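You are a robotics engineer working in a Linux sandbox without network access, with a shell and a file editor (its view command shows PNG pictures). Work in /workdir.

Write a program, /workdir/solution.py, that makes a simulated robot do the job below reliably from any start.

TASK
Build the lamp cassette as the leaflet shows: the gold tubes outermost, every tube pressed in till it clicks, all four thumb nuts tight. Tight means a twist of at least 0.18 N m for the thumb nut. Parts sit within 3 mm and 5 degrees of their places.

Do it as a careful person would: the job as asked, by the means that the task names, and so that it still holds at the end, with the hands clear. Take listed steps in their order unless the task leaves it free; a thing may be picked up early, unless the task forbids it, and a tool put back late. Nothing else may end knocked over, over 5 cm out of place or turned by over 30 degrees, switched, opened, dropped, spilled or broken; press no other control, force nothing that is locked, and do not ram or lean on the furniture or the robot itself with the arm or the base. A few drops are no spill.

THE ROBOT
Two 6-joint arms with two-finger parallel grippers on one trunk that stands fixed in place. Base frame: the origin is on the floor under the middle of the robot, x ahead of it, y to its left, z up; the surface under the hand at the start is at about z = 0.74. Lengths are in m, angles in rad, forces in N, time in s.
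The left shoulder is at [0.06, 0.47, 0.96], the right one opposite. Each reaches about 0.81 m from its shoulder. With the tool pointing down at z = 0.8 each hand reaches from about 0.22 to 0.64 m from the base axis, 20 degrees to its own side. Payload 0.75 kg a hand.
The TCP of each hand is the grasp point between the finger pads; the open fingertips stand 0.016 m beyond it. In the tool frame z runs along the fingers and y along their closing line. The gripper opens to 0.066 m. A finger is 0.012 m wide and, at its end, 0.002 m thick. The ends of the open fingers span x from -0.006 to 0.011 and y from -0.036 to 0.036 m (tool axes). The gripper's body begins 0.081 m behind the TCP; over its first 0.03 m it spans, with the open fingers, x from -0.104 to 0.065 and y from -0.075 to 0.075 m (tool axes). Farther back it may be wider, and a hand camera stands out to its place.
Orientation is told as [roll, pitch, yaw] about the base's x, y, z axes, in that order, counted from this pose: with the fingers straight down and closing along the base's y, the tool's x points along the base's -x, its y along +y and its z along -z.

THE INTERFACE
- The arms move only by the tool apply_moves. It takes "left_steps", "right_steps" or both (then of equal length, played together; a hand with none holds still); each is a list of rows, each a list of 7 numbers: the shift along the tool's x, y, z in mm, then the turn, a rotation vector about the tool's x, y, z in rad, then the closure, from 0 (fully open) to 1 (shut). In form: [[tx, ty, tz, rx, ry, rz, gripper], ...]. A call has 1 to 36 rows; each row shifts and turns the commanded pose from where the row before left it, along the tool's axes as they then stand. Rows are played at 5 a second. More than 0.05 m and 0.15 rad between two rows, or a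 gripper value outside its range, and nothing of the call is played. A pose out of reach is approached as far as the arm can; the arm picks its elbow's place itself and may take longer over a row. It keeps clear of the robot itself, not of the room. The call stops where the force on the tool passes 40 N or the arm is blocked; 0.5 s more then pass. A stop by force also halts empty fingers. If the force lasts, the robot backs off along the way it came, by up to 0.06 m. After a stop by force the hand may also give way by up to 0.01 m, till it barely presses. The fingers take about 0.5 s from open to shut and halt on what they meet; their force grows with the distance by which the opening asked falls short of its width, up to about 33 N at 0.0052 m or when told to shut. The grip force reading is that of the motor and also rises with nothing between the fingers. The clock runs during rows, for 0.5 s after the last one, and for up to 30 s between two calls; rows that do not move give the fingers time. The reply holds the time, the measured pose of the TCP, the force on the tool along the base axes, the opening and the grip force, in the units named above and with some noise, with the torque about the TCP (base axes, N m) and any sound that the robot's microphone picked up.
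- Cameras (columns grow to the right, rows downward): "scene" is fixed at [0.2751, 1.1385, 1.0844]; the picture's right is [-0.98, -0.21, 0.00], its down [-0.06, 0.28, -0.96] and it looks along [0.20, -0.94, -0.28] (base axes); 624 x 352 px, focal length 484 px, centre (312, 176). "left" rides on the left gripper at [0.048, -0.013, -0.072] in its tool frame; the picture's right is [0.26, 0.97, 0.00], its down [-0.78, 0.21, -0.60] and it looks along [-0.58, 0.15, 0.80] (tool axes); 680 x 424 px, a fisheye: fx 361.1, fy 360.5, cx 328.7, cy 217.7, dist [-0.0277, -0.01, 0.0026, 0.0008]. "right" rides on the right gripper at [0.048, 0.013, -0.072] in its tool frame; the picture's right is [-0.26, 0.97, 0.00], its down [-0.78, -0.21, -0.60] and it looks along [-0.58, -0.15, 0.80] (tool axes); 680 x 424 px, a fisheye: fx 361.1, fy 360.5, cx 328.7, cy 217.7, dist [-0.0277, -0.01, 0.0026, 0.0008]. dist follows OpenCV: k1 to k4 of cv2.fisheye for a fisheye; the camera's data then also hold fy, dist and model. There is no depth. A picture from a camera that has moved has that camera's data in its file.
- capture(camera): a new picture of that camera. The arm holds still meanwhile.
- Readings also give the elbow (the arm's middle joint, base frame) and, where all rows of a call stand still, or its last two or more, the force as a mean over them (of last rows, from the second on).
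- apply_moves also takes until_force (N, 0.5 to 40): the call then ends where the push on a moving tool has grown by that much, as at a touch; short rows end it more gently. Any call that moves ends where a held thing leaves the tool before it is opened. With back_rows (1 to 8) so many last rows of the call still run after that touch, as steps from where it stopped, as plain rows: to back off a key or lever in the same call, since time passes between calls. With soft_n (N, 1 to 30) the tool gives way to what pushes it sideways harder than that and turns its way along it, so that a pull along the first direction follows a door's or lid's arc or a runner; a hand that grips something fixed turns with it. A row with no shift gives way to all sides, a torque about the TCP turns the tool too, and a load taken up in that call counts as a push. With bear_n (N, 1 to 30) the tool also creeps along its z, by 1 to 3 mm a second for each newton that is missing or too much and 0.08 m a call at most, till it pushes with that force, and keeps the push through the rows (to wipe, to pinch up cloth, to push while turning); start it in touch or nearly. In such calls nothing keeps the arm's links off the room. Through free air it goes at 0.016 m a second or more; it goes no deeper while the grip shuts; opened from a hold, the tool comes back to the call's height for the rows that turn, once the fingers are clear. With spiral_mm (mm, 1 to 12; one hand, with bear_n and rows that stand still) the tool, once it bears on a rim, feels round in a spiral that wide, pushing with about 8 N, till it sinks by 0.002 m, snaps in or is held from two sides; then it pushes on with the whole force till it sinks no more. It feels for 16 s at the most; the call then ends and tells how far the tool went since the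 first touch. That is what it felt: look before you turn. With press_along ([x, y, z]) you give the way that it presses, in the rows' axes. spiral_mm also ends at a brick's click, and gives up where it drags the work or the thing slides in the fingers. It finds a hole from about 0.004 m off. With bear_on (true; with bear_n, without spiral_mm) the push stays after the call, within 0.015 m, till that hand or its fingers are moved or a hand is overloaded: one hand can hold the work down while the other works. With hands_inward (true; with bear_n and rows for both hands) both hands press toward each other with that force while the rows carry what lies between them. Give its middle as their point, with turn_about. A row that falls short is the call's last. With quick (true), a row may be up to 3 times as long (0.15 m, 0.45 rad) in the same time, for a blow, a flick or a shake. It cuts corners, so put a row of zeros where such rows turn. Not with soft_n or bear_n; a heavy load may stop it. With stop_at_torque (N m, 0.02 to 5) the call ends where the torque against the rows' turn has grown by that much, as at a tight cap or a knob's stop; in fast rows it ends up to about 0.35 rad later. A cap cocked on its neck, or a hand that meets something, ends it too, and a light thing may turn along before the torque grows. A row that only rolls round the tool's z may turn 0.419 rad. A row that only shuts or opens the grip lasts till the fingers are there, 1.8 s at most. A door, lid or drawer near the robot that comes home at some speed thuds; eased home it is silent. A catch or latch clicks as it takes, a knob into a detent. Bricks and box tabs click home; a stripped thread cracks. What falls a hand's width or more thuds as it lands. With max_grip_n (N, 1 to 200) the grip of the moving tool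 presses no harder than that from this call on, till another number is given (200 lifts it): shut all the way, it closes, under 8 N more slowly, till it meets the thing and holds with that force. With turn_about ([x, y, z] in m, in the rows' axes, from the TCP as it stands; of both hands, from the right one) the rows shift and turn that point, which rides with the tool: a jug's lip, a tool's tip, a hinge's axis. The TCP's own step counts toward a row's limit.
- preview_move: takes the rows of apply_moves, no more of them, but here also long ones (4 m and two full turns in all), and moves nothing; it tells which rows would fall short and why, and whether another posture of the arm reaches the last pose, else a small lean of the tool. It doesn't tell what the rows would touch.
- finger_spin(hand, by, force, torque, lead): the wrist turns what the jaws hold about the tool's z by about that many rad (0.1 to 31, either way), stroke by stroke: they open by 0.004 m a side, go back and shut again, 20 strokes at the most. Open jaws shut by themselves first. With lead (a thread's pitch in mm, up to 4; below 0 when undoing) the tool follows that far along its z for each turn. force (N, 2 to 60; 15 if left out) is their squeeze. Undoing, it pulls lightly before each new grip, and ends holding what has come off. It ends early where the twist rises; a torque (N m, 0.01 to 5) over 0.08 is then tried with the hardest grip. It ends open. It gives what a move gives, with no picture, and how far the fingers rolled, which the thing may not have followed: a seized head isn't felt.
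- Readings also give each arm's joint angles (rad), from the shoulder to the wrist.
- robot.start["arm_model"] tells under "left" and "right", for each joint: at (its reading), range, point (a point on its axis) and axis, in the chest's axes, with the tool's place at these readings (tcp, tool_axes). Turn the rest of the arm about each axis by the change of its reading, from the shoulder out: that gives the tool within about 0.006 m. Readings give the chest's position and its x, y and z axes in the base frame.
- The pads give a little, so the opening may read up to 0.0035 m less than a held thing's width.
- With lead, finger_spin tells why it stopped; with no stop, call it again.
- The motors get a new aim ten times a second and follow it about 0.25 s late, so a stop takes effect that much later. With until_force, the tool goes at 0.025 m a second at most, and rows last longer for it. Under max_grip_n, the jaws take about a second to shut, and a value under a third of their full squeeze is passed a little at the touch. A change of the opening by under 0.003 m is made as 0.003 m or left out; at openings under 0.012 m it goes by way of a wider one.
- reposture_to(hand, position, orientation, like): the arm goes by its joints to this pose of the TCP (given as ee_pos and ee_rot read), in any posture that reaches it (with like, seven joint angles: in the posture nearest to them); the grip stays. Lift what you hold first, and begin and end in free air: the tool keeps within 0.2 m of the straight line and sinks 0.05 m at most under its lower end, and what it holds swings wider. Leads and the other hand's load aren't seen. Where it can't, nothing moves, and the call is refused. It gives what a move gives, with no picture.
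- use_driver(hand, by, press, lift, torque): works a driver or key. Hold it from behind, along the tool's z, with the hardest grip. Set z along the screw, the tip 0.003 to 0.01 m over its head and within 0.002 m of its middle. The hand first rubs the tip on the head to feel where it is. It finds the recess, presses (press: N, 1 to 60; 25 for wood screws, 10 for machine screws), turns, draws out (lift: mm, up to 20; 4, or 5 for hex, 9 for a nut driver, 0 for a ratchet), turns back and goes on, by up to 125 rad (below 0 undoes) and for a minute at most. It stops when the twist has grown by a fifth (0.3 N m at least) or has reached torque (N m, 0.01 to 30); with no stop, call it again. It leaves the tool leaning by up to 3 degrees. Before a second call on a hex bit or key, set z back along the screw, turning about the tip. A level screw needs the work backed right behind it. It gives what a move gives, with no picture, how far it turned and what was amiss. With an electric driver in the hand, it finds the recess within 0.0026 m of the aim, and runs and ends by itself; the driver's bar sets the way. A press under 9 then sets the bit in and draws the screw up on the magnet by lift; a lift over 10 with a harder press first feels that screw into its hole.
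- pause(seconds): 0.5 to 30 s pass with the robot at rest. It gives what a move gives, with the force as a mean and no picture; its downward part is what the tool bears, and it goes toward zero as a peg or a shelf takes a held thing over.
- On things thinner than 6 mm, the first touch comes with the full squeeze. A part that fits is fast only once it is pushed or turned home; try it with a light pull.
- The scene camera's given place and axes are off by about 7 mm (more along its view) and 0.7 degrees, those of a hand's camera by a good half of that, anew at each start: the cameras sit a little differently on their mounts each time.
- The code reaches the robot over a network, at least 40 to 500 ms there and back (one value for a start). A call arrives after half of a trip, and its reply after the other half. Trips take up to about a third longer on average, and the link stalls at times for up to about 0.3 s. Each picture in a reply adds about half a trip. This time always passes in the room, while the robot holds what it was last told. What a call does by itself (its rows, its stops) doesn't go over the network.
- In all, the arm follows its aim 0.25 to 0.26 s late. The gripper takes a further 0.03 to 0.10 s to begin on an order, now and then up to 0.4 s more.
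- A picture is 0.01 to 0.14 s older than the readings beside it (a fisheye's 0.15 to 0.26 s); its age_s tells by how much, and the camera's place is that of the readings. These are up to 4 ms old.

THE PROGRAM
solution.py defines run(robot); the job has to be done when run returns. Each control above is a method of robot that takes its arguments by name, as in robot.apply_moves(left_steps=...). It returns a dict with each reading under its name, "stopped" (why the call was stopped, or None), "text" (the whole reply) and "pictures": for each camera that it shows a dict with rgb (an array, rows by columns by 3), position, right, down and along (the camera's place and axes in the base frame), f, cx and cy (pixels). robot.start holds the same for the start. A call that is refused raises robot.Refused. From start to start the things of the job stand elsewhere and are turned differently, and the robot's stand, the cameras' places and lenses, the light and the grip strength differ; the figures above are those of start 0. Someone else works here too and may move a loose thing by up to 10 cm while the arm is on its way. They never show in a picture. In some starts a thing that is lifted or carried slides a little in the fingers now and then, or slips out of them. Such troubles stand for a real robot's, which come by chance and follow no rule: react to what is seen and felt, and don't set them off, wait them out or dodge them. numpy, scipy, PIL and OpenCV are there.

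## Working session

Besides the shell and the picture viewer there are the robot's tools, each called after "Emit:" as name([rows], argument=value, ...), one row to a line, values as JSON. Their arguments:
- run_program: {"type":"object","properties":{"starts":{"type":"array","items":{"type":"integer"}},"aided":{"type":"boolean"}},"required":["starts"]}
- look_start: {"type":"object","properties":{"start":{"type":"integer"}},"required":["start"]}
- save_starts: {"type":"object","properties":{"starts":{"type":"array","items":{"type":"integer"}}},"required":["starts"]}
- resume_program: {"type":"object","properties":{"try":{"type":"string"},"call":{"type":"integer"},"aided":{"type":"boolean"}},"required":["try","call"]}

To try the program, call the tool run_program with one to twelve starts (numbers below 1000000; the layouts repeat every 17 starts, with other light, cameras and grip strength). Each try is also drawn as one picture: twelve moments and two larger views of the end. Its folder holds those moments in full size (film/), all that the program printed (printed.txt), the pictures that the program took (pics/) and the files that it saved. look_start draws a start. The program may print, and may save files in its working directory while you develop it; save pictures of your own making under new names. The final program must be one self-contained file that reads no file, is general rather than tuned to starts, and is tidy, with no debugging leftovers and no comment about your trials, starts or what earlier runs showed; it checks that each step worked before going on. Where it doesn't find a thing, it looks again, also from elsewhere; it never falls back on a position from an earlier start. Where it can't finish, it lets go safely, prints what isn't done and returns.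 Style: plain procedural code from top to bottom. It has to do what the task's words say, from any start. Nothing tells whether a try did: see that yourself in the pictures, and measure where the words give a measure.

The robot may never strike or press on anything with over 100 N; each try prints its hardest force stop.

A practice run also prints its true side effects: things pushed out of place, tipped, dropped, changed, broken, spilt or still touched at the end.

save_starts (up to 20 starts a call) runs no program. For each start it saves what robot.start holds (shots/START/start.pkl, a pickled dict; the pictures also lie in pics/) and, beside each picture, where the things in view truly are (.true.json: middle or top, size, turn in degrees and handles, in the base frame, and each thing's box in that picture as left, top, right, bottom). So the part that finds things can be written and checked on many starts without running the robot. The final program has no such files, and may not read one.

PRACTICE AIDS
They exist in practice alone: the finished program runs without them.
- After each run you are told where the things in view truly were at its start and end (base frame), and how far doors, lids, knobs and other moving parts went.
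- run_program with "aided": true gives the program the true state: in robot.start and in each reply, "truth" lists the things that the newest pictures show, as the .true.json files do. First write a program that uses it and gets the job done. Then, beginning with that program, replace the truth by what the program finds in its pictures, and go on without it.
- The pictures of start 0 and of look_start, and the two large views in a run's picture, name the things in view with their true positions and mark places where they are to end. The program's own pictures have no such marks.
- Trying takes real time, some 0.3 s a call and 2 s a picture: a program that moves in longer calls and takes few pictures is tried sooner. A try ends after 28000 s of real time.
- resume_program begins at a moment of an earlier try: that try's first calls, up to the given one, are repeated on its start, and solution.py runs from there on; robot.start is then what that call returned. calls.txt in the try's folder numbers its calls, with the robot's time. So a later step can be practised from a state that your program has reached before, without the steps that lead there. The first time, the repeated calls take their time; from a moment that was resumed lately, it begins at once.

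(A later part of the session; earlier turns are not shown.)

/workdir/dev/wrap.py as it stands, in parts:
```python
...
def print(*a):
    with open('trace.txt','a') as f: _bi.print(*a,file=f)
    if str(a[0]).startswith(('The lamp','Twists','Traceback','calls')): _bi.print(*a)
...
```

```bash
cd /workdir; md5sum solution.py; ls runs | tail -15; ls runs/049_start205; cat runs/049_start205/printed.txt; cat runs/049_start201/printed.txt; grep -n -i -E "stop|force" runs/049_start201/calls.txt | head -20
```

```text
a5308dc085dbecb904812d3b7dc7ba12  solution.py
048_start139
048_start146
048_start147
049_start200
049_start201
049_start202
049_start203
049_start204
049_start205
049_start206
049_start207
049_start208
049_start209
049_start210
049_start211
calls.txt
film
film.png
pics
printed.txt
solution.py
The lamp cassette is built.
Twists of the thumb nuts in N m: 0.33, 0.35, 0.34, 0.33
The lamp cassette is built.
Twists of the thumb nuts in N m: 0.36, 0.34, 0.41, 0.41
```

View /workdir/runs/049_start205/film.png

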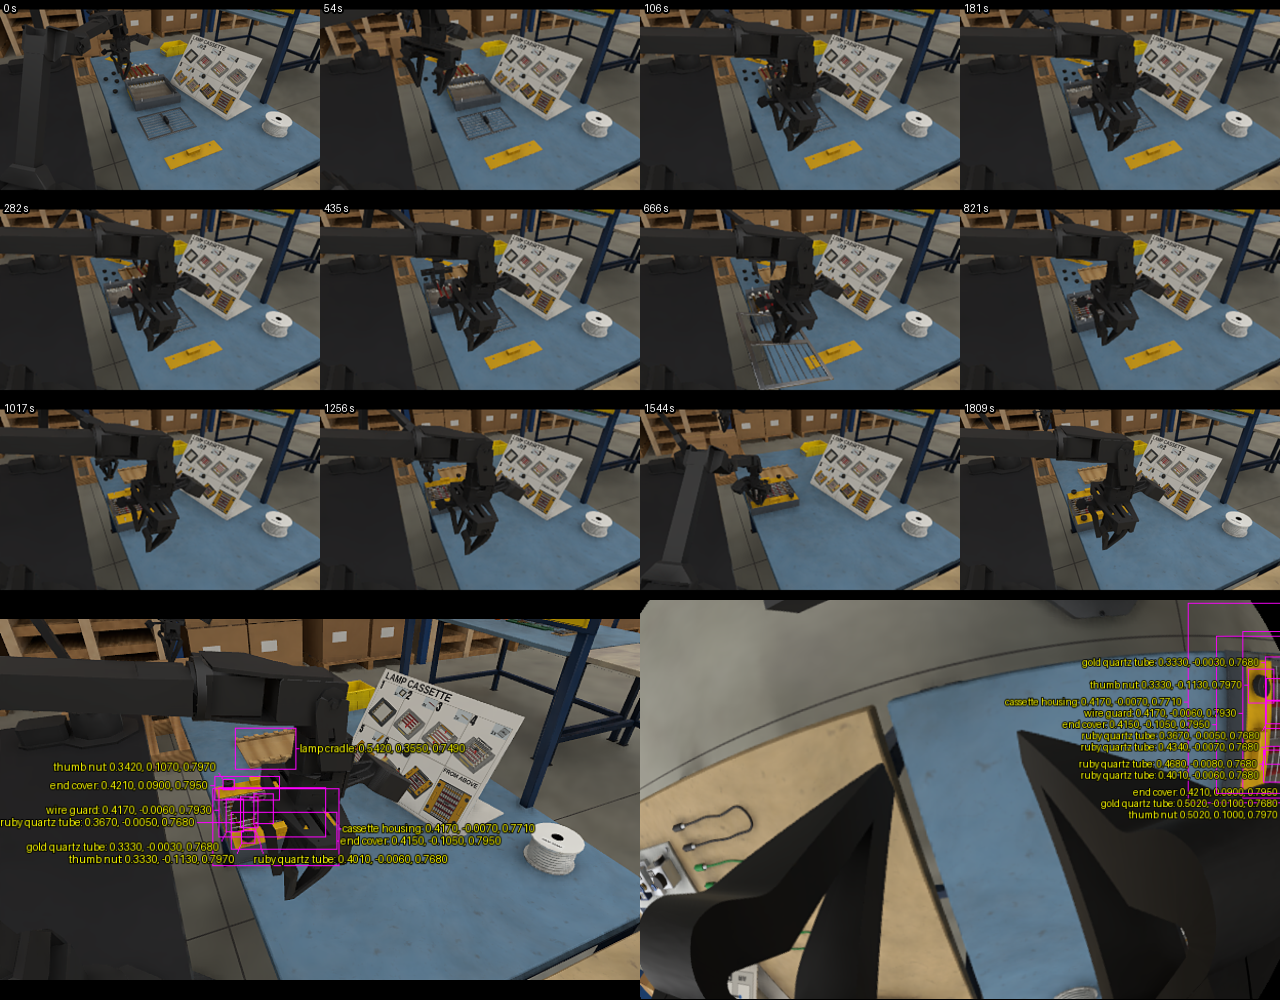

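```bash
cd /workdir; ls runs/049_start205/film; ls runs/049_start205/pics | grep png | tail -12; tail -25 runs/049_start205/calls.txt | cut -c1-200; echo; head -5 runs/049_start201/calls.txt | cut -c1-300; for s in 200 201 202 203 204 205 206 207 208 209 210 211; do echo $s $(wc -l < runs/049_start$s/calls.txt) $(cat runs/049_start$s/printed.txt | tr '\n' ' '); done
```

```text
00_0s.png
01_54s.png
02_106s.png
03_181s.png
04_282s.png
05_435s.png
06_666s.png
07_821s.png
08_1017s.png
09_1256s.png
10_1544s.png
11_1809s.png
929_left.png
933_left.png
937_left.png
952_left.png
956_left.png
960_left.png
964_left.png
970_left.png
976_right.png
984_right.png
991_right.png
996_left.png
1327 1778.9 s apply_moves
1328 1780.2 s apply_moves
1329 1781.2 s reposture_to
1330 1782.4 s pause
1331 1782.6 s capture
1332 1784.1 s apply_moves
1333 1785.0 s reposture_to
1334 1785.9 s apply_moves
1335 1786.8 s apply_moves
1336 1787.9 s apply_moves
1337 1789.0 s apply_moves
1338 1790.0 s apply_moves
1339 1791.0 s apply_moves
1340 1792.2 s apply_moves
1341 1793.1 s apply_moves
1342 1794.0 s apply_moves
1343 1794.9 s apply_moves
1344 1795.8 s apply_moves
1345 1796.7 s apply_moves
1346 1797.6 s apply_moves
1347 1798.5 s apply_moves
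1348 1799.5 s apply_moves
1349 1800.6 s apply_moves
1350 1802.3 s apply_moves
1351 1808.4 s apply_moves

1 4.1 s apply_moves
2 8.1 s apply_moves
3 9.3 s pause
4 9.6 s capture
5 12.9 s apply_moves
200 1327 The lamp cassette is built. Twists of the thumb nuts in N m: 0.38, 0.32, 0.31, 0.29
201 1309 The lamp cassette is built. Twists of the thumb nuts in N m: 0.36, 0.34, 0.41, 0.41
202 1233 The lamp cassette is built. Twists of the thumb nuts in N m: 0.29, 0.50, 0.32, 0.41
203 1178 The lamp cassette is built. Twists of the thumb nuts in N m: 0.38, 0.32, 0.36, 0.38
204 1229 The lamp cassette is built. Twists of the thumb nuts in N m: 0.44, 0.32, 0.39, 0.35
205 1351 The lamp cassette is built. Twists of the thumb nuts in N m: 0.33, 0.35, 0.34, 0.33
206 1470 The lamp cassette is built. Twists of the thumb nuts in N m: 0.28, 0.31, 0.31, 0.30
207 1522 The lamp cassette is built. Twists of the thumb nuts in N m: 0.43, 0.44, 0.43, 0.35
208 1165 The lamp cassette is built. Twists of the thumb nuts in N m: 0.34, 0.49, 0.44, 0.34
209 1641 The lamp cassette is built. Twists of the thumb nuts in N m: 0.31, 0.31, 0.34, 0.30
210 1298 The lamp cassette is built. Twists of the thumb nuts in N m: 0.33, 0.39, 0.33, 0.33
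211 1391 The lamp cassette is built. Twists of the thumb nuts in N m: 0.39, 0.45, 0.50, 0.41
```

```bash
cd /workdir; python3 - <<'E'
import os,re
from PIL import Image
d='runs/049_start205/pics'
fs=sorted([f for f in os.listdir(d) if f.endswith('.png')],key=lambda f:int(re.match(r'\d+',f).group()))
print(fs[-8:])
ims=[Image.open(os.path.join(d,f)).convert('RGB') for f in fs[-4:]]
W=Image.new('RGB',(1360,848))
for i,im in enumerate(ims): W.paste(im,((i%2)*680,(i//2)*424))
W.save('/tmp/last205.png')
E
```

```text
['1332_right.png', '1340_right.png', '1351_right.png', '1361_right.png', '1369_right.png', '1379_right.png', '1389_right.png', '1397_right.png']
```

View /tmp/last205.png

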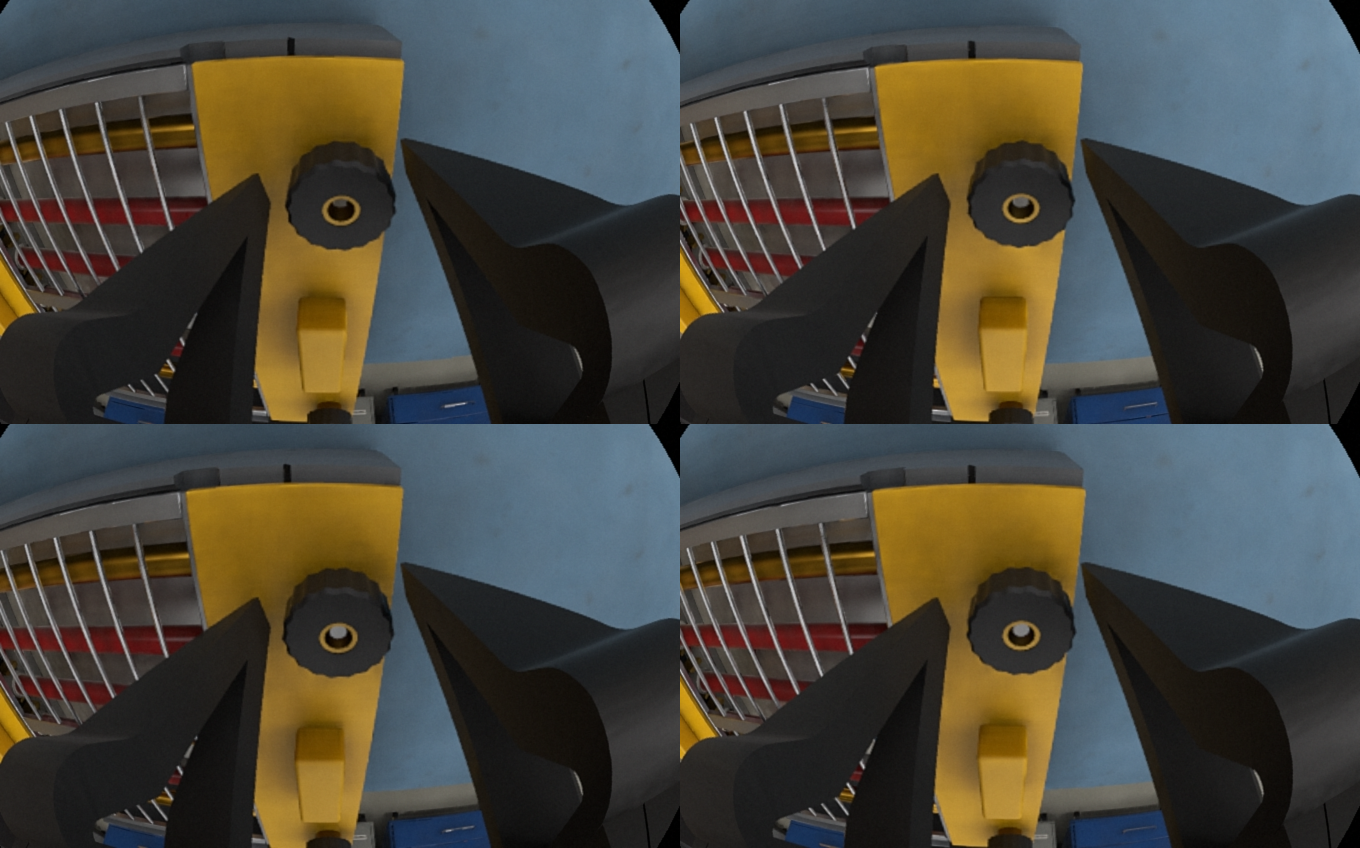

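Emit:
run_program(starts=[212,213,214,215,216], aided=false)

```text
start 212: the program ran to its end; ended at 2153 s after 1474 calls; force stops 0; side effects: none; picture: runs/050_start212/film.png
truly, at the start (base frame, m): cassette housing middle [0.446, 0.093, 0.771], turned -84.0 degrees; wire guard middle [0.458, -0.143, 0.753], turned -89.0 degrees; end cover middle [0.42, 0.505, 0.75], turned -90.0 degrees; end cover middle [0.443, -0.368, 0.75], turned 29.0 degrees; gold quartz tube middle [0.413, 0.362, 0.761], turned -89.0 degrees; ruby quartz tube middle [0.379, 0.361, 0.761], turned -89.0 degrees; ruby quartz tube middle [0.447, 0.363, 0.761], turned -89.0 degrees; ruby quartz tube middle [0.549, 0.364, 0.761], turned -89.0 degrees; ruby quartz tube middle [0.481, 0.363, 0.761], turned -89.0 degrees; gold quartz tube middle [0.515, 0.364, 0.761], turned -89.0 degrees; thumb nut middle [0.406, 0.609, 0.749], turned 158.0 degrees; thumb nut middle [0.254, 0.24, 0.749], turned -93.0 degrees; thumb nut middle [0.27, 0.181, 0.749], turned -16.0 degrees; thumb nut middle [0.251, 0.013, 0.749], turned -111.0 degrees; lamp cradle middle [0.466, 0.363, 0.749], turned -89.0 degrees; cassette leaflet middle [0.735, 0.064, 0.873], turned -89.0 degrees
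truly, at the end (base frame, m): cassette housing middle [0.387, 0.005, 0.771], turned -80.0 degrees; wire guard middle [0.386, 0.005, 0.793], turned -80.0 degrees; end cover middle [0.369, 0.1, 0.795], turned 100.0 degrees; end cover middle [0.403, -0.093, 0.795], turned -80.0 degrees; gold quartz tube middle [0.47, 0.019, 0.768], turned 100.0 degrees; ruby quartz tube middle [0.437, 0.013, 0.768], turned -80.0 degrees; ruby quartz tube middle [0.336, -0.004, 0.768], turned 100.0 degrees; ruby quartz tube middle [0.403, 0.008, 0.768], turned -80.0 degrees; ruby quartz tube middle [0.37, 0.002, 0.768], turned -80.0 degrees; gold quartz tube middle [0.303, -0.01, 0.768], turned -80.0 degrees; thumb nut middle [0.446, 0.127, 0.797], turned 73.0 degrees; thumb nut middle [0.289, 0.099, 0.797], turned -122.0 degrees; thumb nut middle [0.484, -0.09, 0.797], turned 131.0 degrees; thumb nut middle [0.327, -0.118, 0.797], turned 13.0 degrees; lamp cradle middle [0.463, 0.363, 0.749], turned -89.0 degrees
The lamp cassette is built.
Twists of the thumb nuts in N m: 0.30, 0.52, 0.42, 0.32

start 213: the program ran to its end; ended at 1592 s after 1249 calls; force stops 0; side effects: none; picture: runs/050_start213/film.png
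truly, at the start (base frame, m): cassette housing middle [0.512, 0.107, 0.771], turned 1.0 degrees; wire guard middle [0.465, -0.167, 0.753], turned -116.0 degrees; end cover middle [0.576, 0.582, 0.75], turned 105.0 degrees; end cover middle [0.539, -0.397, 0.75], turned -51.0 degrees; gold quartz tube middle [0.455, 0.354, 0.761], turned -89.0 degrees; ruby quartz tube middle [0.421, 0.353, 0.761], turned -89.0 degrees; ruby quartz tube middle [0.489, 0.355, 0.761], turned -89.0 degrees; ruby quartz tube middle [0.591, 0.357, 0.761], turned -89.0 degrees; ruby quartz tube middle [0.523, 0.355, 0.761], turned -89.0 degrees; gold quartz tube middle [0.557, 0.356, 0.761], turned -89.0 degrees; thumb nut middle [0.379, 0.487, 0.749], turned 92.0 degrees; thumb nut middle [0.326, 0.373, 0.749], turned -147.0 degrees; thumb nut middle [0.332, 0.28, 0.749], turned 50.0 degrees; thumb nut middle [0.321, 0.161, 0.749], turned 135.0 degrees; lamp cradle middle [0.508, 0.355, 0.749], turned -89.0 degrees
truly, at the end (base frame, m): cassette housing middle [0.39, -0.069, 0.771], turned 4.0 degrees; wire guard middle [0.391, -0.068, 0.793], turned 4.0 degrees; end cover middle [0.488, -0.062, 0.795], turned 4.0 degrees; end cover middle [0.293, -0.076, 0.795], turned -176.0 degrees; gold quartz tube middle [0.397, -0.154, 0.768], turned 4.0 degrees; ruby quartz tube middle [0.387, -0.018, 0.768], turned 4.0 degrees; ruby quartz tube middle [0.394, -0.12, 0.768], turned 4.0 degrees; ruby quartz tube middle [0.389, -0.052, 0.768], turned 4.0 degrees; ruby quartz tube middle [0.392, -0.086, 0.768], turned 4.0 degrees; gold quartz tube middle [0.384, 0.016, 0.768], turned 4.0 degrees; thumb nut middle [0.494, 0.019, 0.797], turned -23.0 degrees; thumb nut middle [0.275, 0.003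, 0.797], turned 152.0 degrees; thumb nut middle [0.506, -0.14, 0.797], turned 116.0 degrees; thumb nut middle [0.287, -0.157, 0.797], turned 19.0 degrees; lamp cradle middle [0.5, 0.356, 0.749], turned -89.0 degrees
The lamp cassette is built.
Twists of the thumb nuts in N m: 0.52, 0.43, 0.41, 0.42

start 214: the program ran to its end; ended at 1859 s after 1270 calls; force stops 0; side effects: none; picture: runs/050_start214/film.png
truly, at the start (base frame, m): cassette housing middle [0.481, 0.097, 0.771], turned -89.0 degrees; wire guard middle [0.578, -0.185, 0.753], turned -112.0 degrees; end cover middle [0.574, 0.578, 0.75], turned 78.0 degrees; end cover middle [0.613, -0.375, 0.75], turned 85.0 degrees; gold quartz tube middle [0.504, 0.372, 0.761], turned -103.0 degrees; ruby quartz tube middle [0.471, 0.38, 0.761], turned -103.0 degrees; ruby quartz tube middle [0.537, 0.365, 0.761], turned -103.0 degrees; ruby quartz tube middle [0.637, 0.343, 0.761], turned -103.0 degrees; ruby quartz tube middle [0.571, 0.358, 0.761], turned -103.0 degrees; gold quartz tube middle [0.604, 0.35, 0.761], turned -103.0 degrees; thumb nut middle [0.34, 0.509, 0.749], turned 138.0 degrees; thumb nut middle [0.379, 0.422, 0.749], turned 4.0 degrees; thumb nut middle [0.339, 0.318, 0.749], turned 99.0 degrees; thumb nut middle [0.384, 0.307, 0.749], turned 8.0 degrees; lamp cradle middle [0.555, 0.361, 0.749], turned -103.0 degrees; cassette leaflet middle [0.806, 0.227, 0.873], turned -90.0 degrees
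truly, at the end (base frame, m): cassette housing middle [0.437, -0.053, 0.771], turned -86.0 degrees; wire guard middle [0.437, -0.052, 0.793], turned -86.0 degrees; end cover middle [0.429, 0.044, 0.795], turned 94.0 degrees; end cover middle [0.444, -0.151, 0.795], turned -86.0 degrees; gold quartz tube middle [0.352, -0.059, 0.768], turned -85.0 degrees; ruby quartz tube middle [0.386, -0.057, 0.768], turned -86.0 degrees; ruby quartz tube middle [0.42, -0.054, 0.768], turned -85.0 degrees; ruby quartz tube middle [0.488, -0.049, 0.768], turned -85.0 degrees; ruby quartz tube middle [0.454, -0.051, 0.768], turned -85.0 degrees; gold quartz tube middle [0.522, -0.046, 0.768], turned 94.0 degrees; thumb nut middle [0.525, -0.156, 0.797], turned 171.0 degrees; thumb nut middle [0.349, 0.051, 0.797], turned -32.0 degrees; thumb nut middle [0.366, -0.168, 0.797], turned 146.0 degrees; thumb nut middle [0.509, 0.063, 0.797], turned 88.0 degrees; lamp cradle middle [0.55, 0.362, 0.749], turned -103.0 degrees
The lamp cassette is built.
Twists of the thumb nuts in N m: 0.30, 0.41, 0.40, 0.28

start 215: the program ran to its end; ended at 1731 s after 1184 calls; force stops 0; side effects: none; picture: runs/050_start215/film.png
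truly, at the start (base frame, m): cassette housing middle [0.484, 0.038, 0.771], turned -19.0 degrees; wire guard middle [0.419, -0.233, 0.753], turned 90.0 degrees; end cover middle [0.47, 0.522, 0.75], turned 97.0 degrees; end cover middle [0.494, -0.457, 0.75], turned -72.0 degrees; gold quartz tube middle [0.443, 0.305, 0.761], turned -90.0 degrees; ruby quartz tube middle [0.409, 0.305, 0.761], turned -90.0 degrees; ruby quartz tube middle [0.477, 0.305, 0.761], turned -90.0 degrees; ruby quartz tube middle [0.579, 0.305, 0.761], turned -90.0 degrees; ruby quartz tube middle [0.511, 0.305, 0.761], turned -90.0 degrees; gold quartz tube middle [0.545, 0.305, 0.761], turned -90.0 degrees; thumb nut middle [0.287, 0.39, 0.749], turned 95.0 degrees; thumb nut middle [0.289, 0.466, 0.749], turned -170.0 degrees; thumb nut middle [0.377, 0.443, 0.749], turned -43.0 degrees; thumb nut middle [0.308, 0.261, 0.749], turned -140.0 degrees; lamp cradle middle [0.495, 0.305, 0.749], turned -90.0 degrees
truly, at the end (base frame, m): cassette housing middle [0.369, 0.044, 0.771], turned -19.0 degrees; wire guard middle [0.368, 0.044, 0.793], turned 161.0 degrees; end cover middle [0.46, 0.012, 0.795], turned -19.0 degrees; end cover middle [0.277, 0.074, 0.795], turned 161.0 degrees; gold quartz tube middle [0.342, -0.036, 0.768], turned -19.0 degrees; ruby quartz tube middle [0.364, 0.028, 0.768], turned -19.0 degrees; ruby quartz tube middle [0.353, -0.004, 0.768], turned -19.0 degrees; ruby quartz tube middle [0.386, 0.092, 0.768], turned -19.0 degrees; ruby quartz tube middle [0.375, 0.06, 0.768], turned -19.0 degrees; gold quartz tube middle [0.397, 0.125, 0.768], turned -19.0 degrees; thumb nut middle [0.291, 0.155, 0.797], turned 39.0 degrees; thumb nut middle [0.239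, 0.004, 0.797], turned 102.0 degrees; thumb nut middle [0.499, 0.084, 0.797], turned 45.0 degrees; thumb nut middle [0.447, -0.067, 0.797], turned 81.0 degrees; lamp cradle middle [0.494, 0.305, 0.749], turned -90.0 degrees
The lamp cassette is built.
Twists of the thumb nuts in N m: 0.52, 0.36, 0.29, 0.32

start 216: the program ran to its end; ended at 2496 s after 1486 calls; force stops 0; side effects: none; picture: runs/050_start216/film.png
truly, at the start (base frame, m): cassette housing middle [0.521, 0.173, 0.771], turned -79.0 degrees; wire guard middle [0.533, -0.064, 0.753], turned -90.0 degrees; end cover middle [0.55, 0.614, 0.75], turned -93.0 degrees; end cover middle [0.509, -0.292, 0.75], turned -28.0 degrees; gold quartz tube middle [0.502, 0.451, 0.761], turned -85.0 degrees; ruby quartz tube middle [0.468, 0.448, 0.761], turned -85.0 degrees; ruby quartz tube middle [0.536, 0.454, 0.761], turned -85.0 degrees; ruby quartz tube middle [0.638, 0.462, 0.761], turned -85.0 degrees; ruby quartz tube middle [0.57, 0.456, 0.761], turned -85.0 degrees; gold quartz tube middle [0.604, 0.459, 0.761], turned -85.0 degrees; thumb nut middle [0.5, 0.719, 0.749], turned 145.0 degrees; thumb nut middle [0.341, 0.581, 0.749], turned -75.0 degrees; thumb nut middle [0.407, 0.507, 0.749], turned 119.0 degrees; thumb nut middle [0.348, 0.524, 0.749], turned -179.0 degrees; lamp cradle middle [0.555, 0.455, 0.749], turned -85.0 degrees
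truly, at the end (base frame, m): cassette housing middle [0.499, -0.192, 0.771], turned -77.0 degrees; wire guard middle [0.498, -0.192, 0.793], turned -77.0 degrees; end cover middle [0.475, -0.098, 0.795], turned 103.0 degrees; end cover middle [0.521, -0.288, 0.795], turned -77.0 degrees; gold quartz tube middle [0.416, -0.212, 0.768], turned -77.0 degrees; ruby quartz tube middle [0.449, -0.204, 0.768], turned -77.0 degrees; ruby quartz tube middle [0.482, -0.196, 0.768], turned -77.0 degrees; ruby quartz tube middle [0.548, -0.18, 0.768], turned -77.0 degrees; ruby quartz tube middle [0.515, -0.188, 0.768], turned -77.0 degrees; gold quartz tube middle [0.581, -0.173, 0.768], turned -77.0 degrees; thumb nut middle [0.551, -0.067, 0.797], turned 47.0 degrees; thumb nut middle [0.446, -0.318, 0.797], turned 41.0 degrees; thumb nut middle [0.395, -0.104, 0.797], turned 35.0 degrees; thumb nut middle [0.602, -0.281, 0.797], turned -6.0 degrees; lamp cradle middle [0.552, 0.455, 0.749], turned -86.0 degrees
The lamp cassette is built.
Twists of the thumb nuts in N m: 0.39, 0.35, 0.46, 0.55
```

View /workdir/runs/050_start216/film.png

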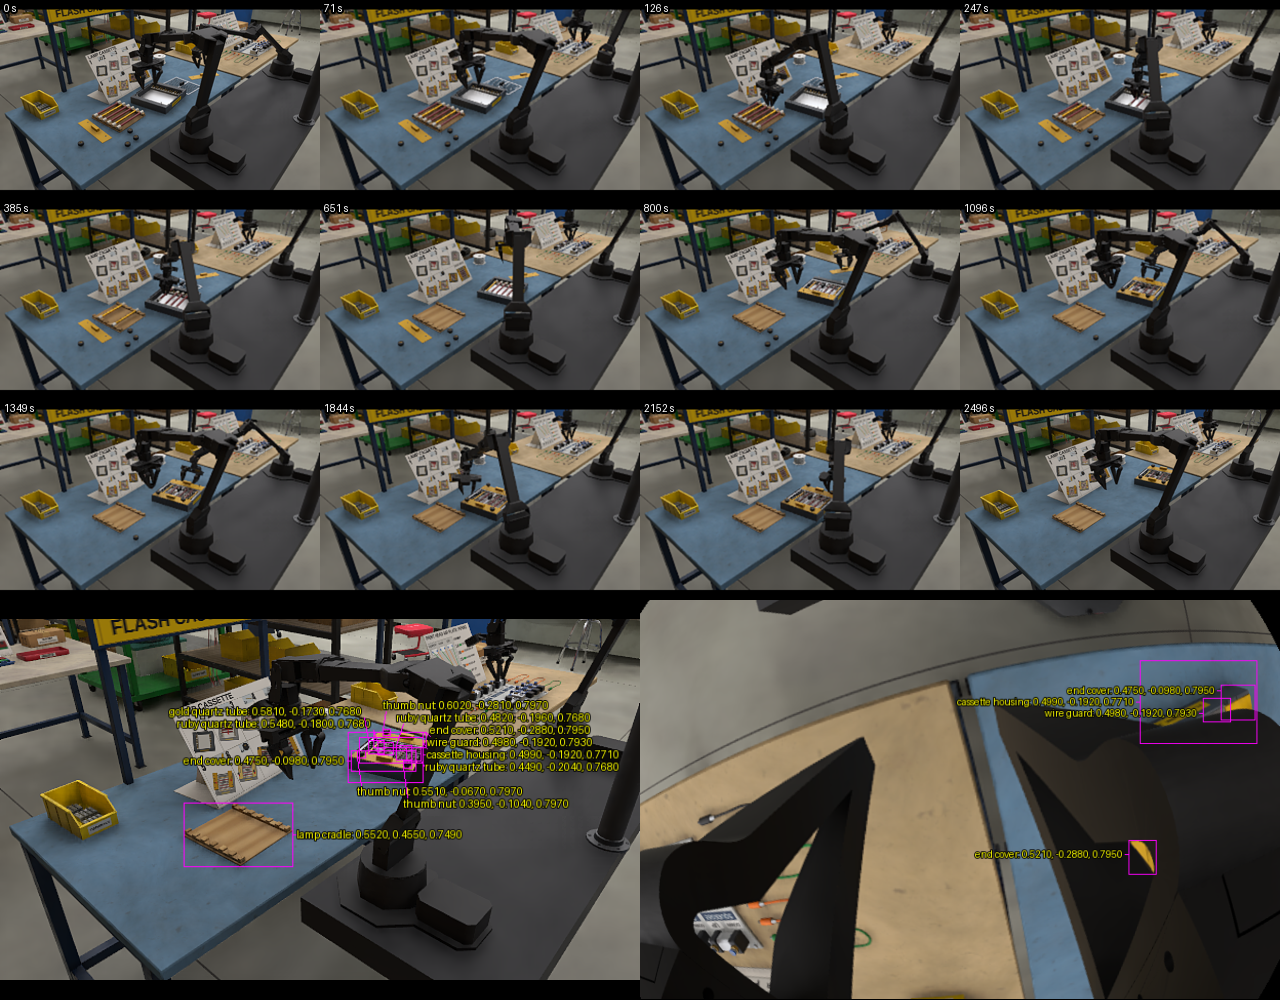

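```bash
cd /workdir; md5sum solution.py runs/050_start216/solution.py runs/049_start200/solution.py; python3 -m py_compile solution.py && echo compiles; grep -n -E "^(import|from) " solution.py; echo '--- file / truth / debug use'; grep -n -i -E "truth|open\(|pickle|np\.load|imread|imwrite|\.save\(|time\.sleep|debug|TODO" solution.py; echo '--- words about trials'; grep -n -i -E "\b(trial|trials|start [0-9]+|earlier run|runs? showed|practice)\b" solution.py; echo '--- prints'; grep -n "print(" solution.py; python3 -m pyflakes solution.py 2>&1 | head
```

```text
a5308dc085dbecb904812d3b7dc7ba12  solution.py
a5308dc085dbecb904812d3b7dc7ba12  runs/050_start216/solution.py
a5308dc085dbecb904812d3b7dc7ba12  runs/049_start200/solution.py
compiles
6:from itertools import compress
8:import cv2
9:import numpy as np
10:from scipy.spatial.transform import Rotation
--- file / truth / debug use
--- words about trials
--- prints
1856:        print("The lamp cassette is built.")
1858:        print("The lamp cassette isn't finished:", trouble)
1859:        print("Not in place:", [thing["name"] for thing in named("tube", *GRIPS) if not thing["home"]])
1860:        print("Thumb nuts not tight:", sum(not is_tight(nut) for nut in named("nut")))
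1861:    print("Twists of the thumb nuts in N m:", ", ".join("%.2f" % nut["twist"] for nut in named("nut")))
python3.13: No module named pyflakes
```

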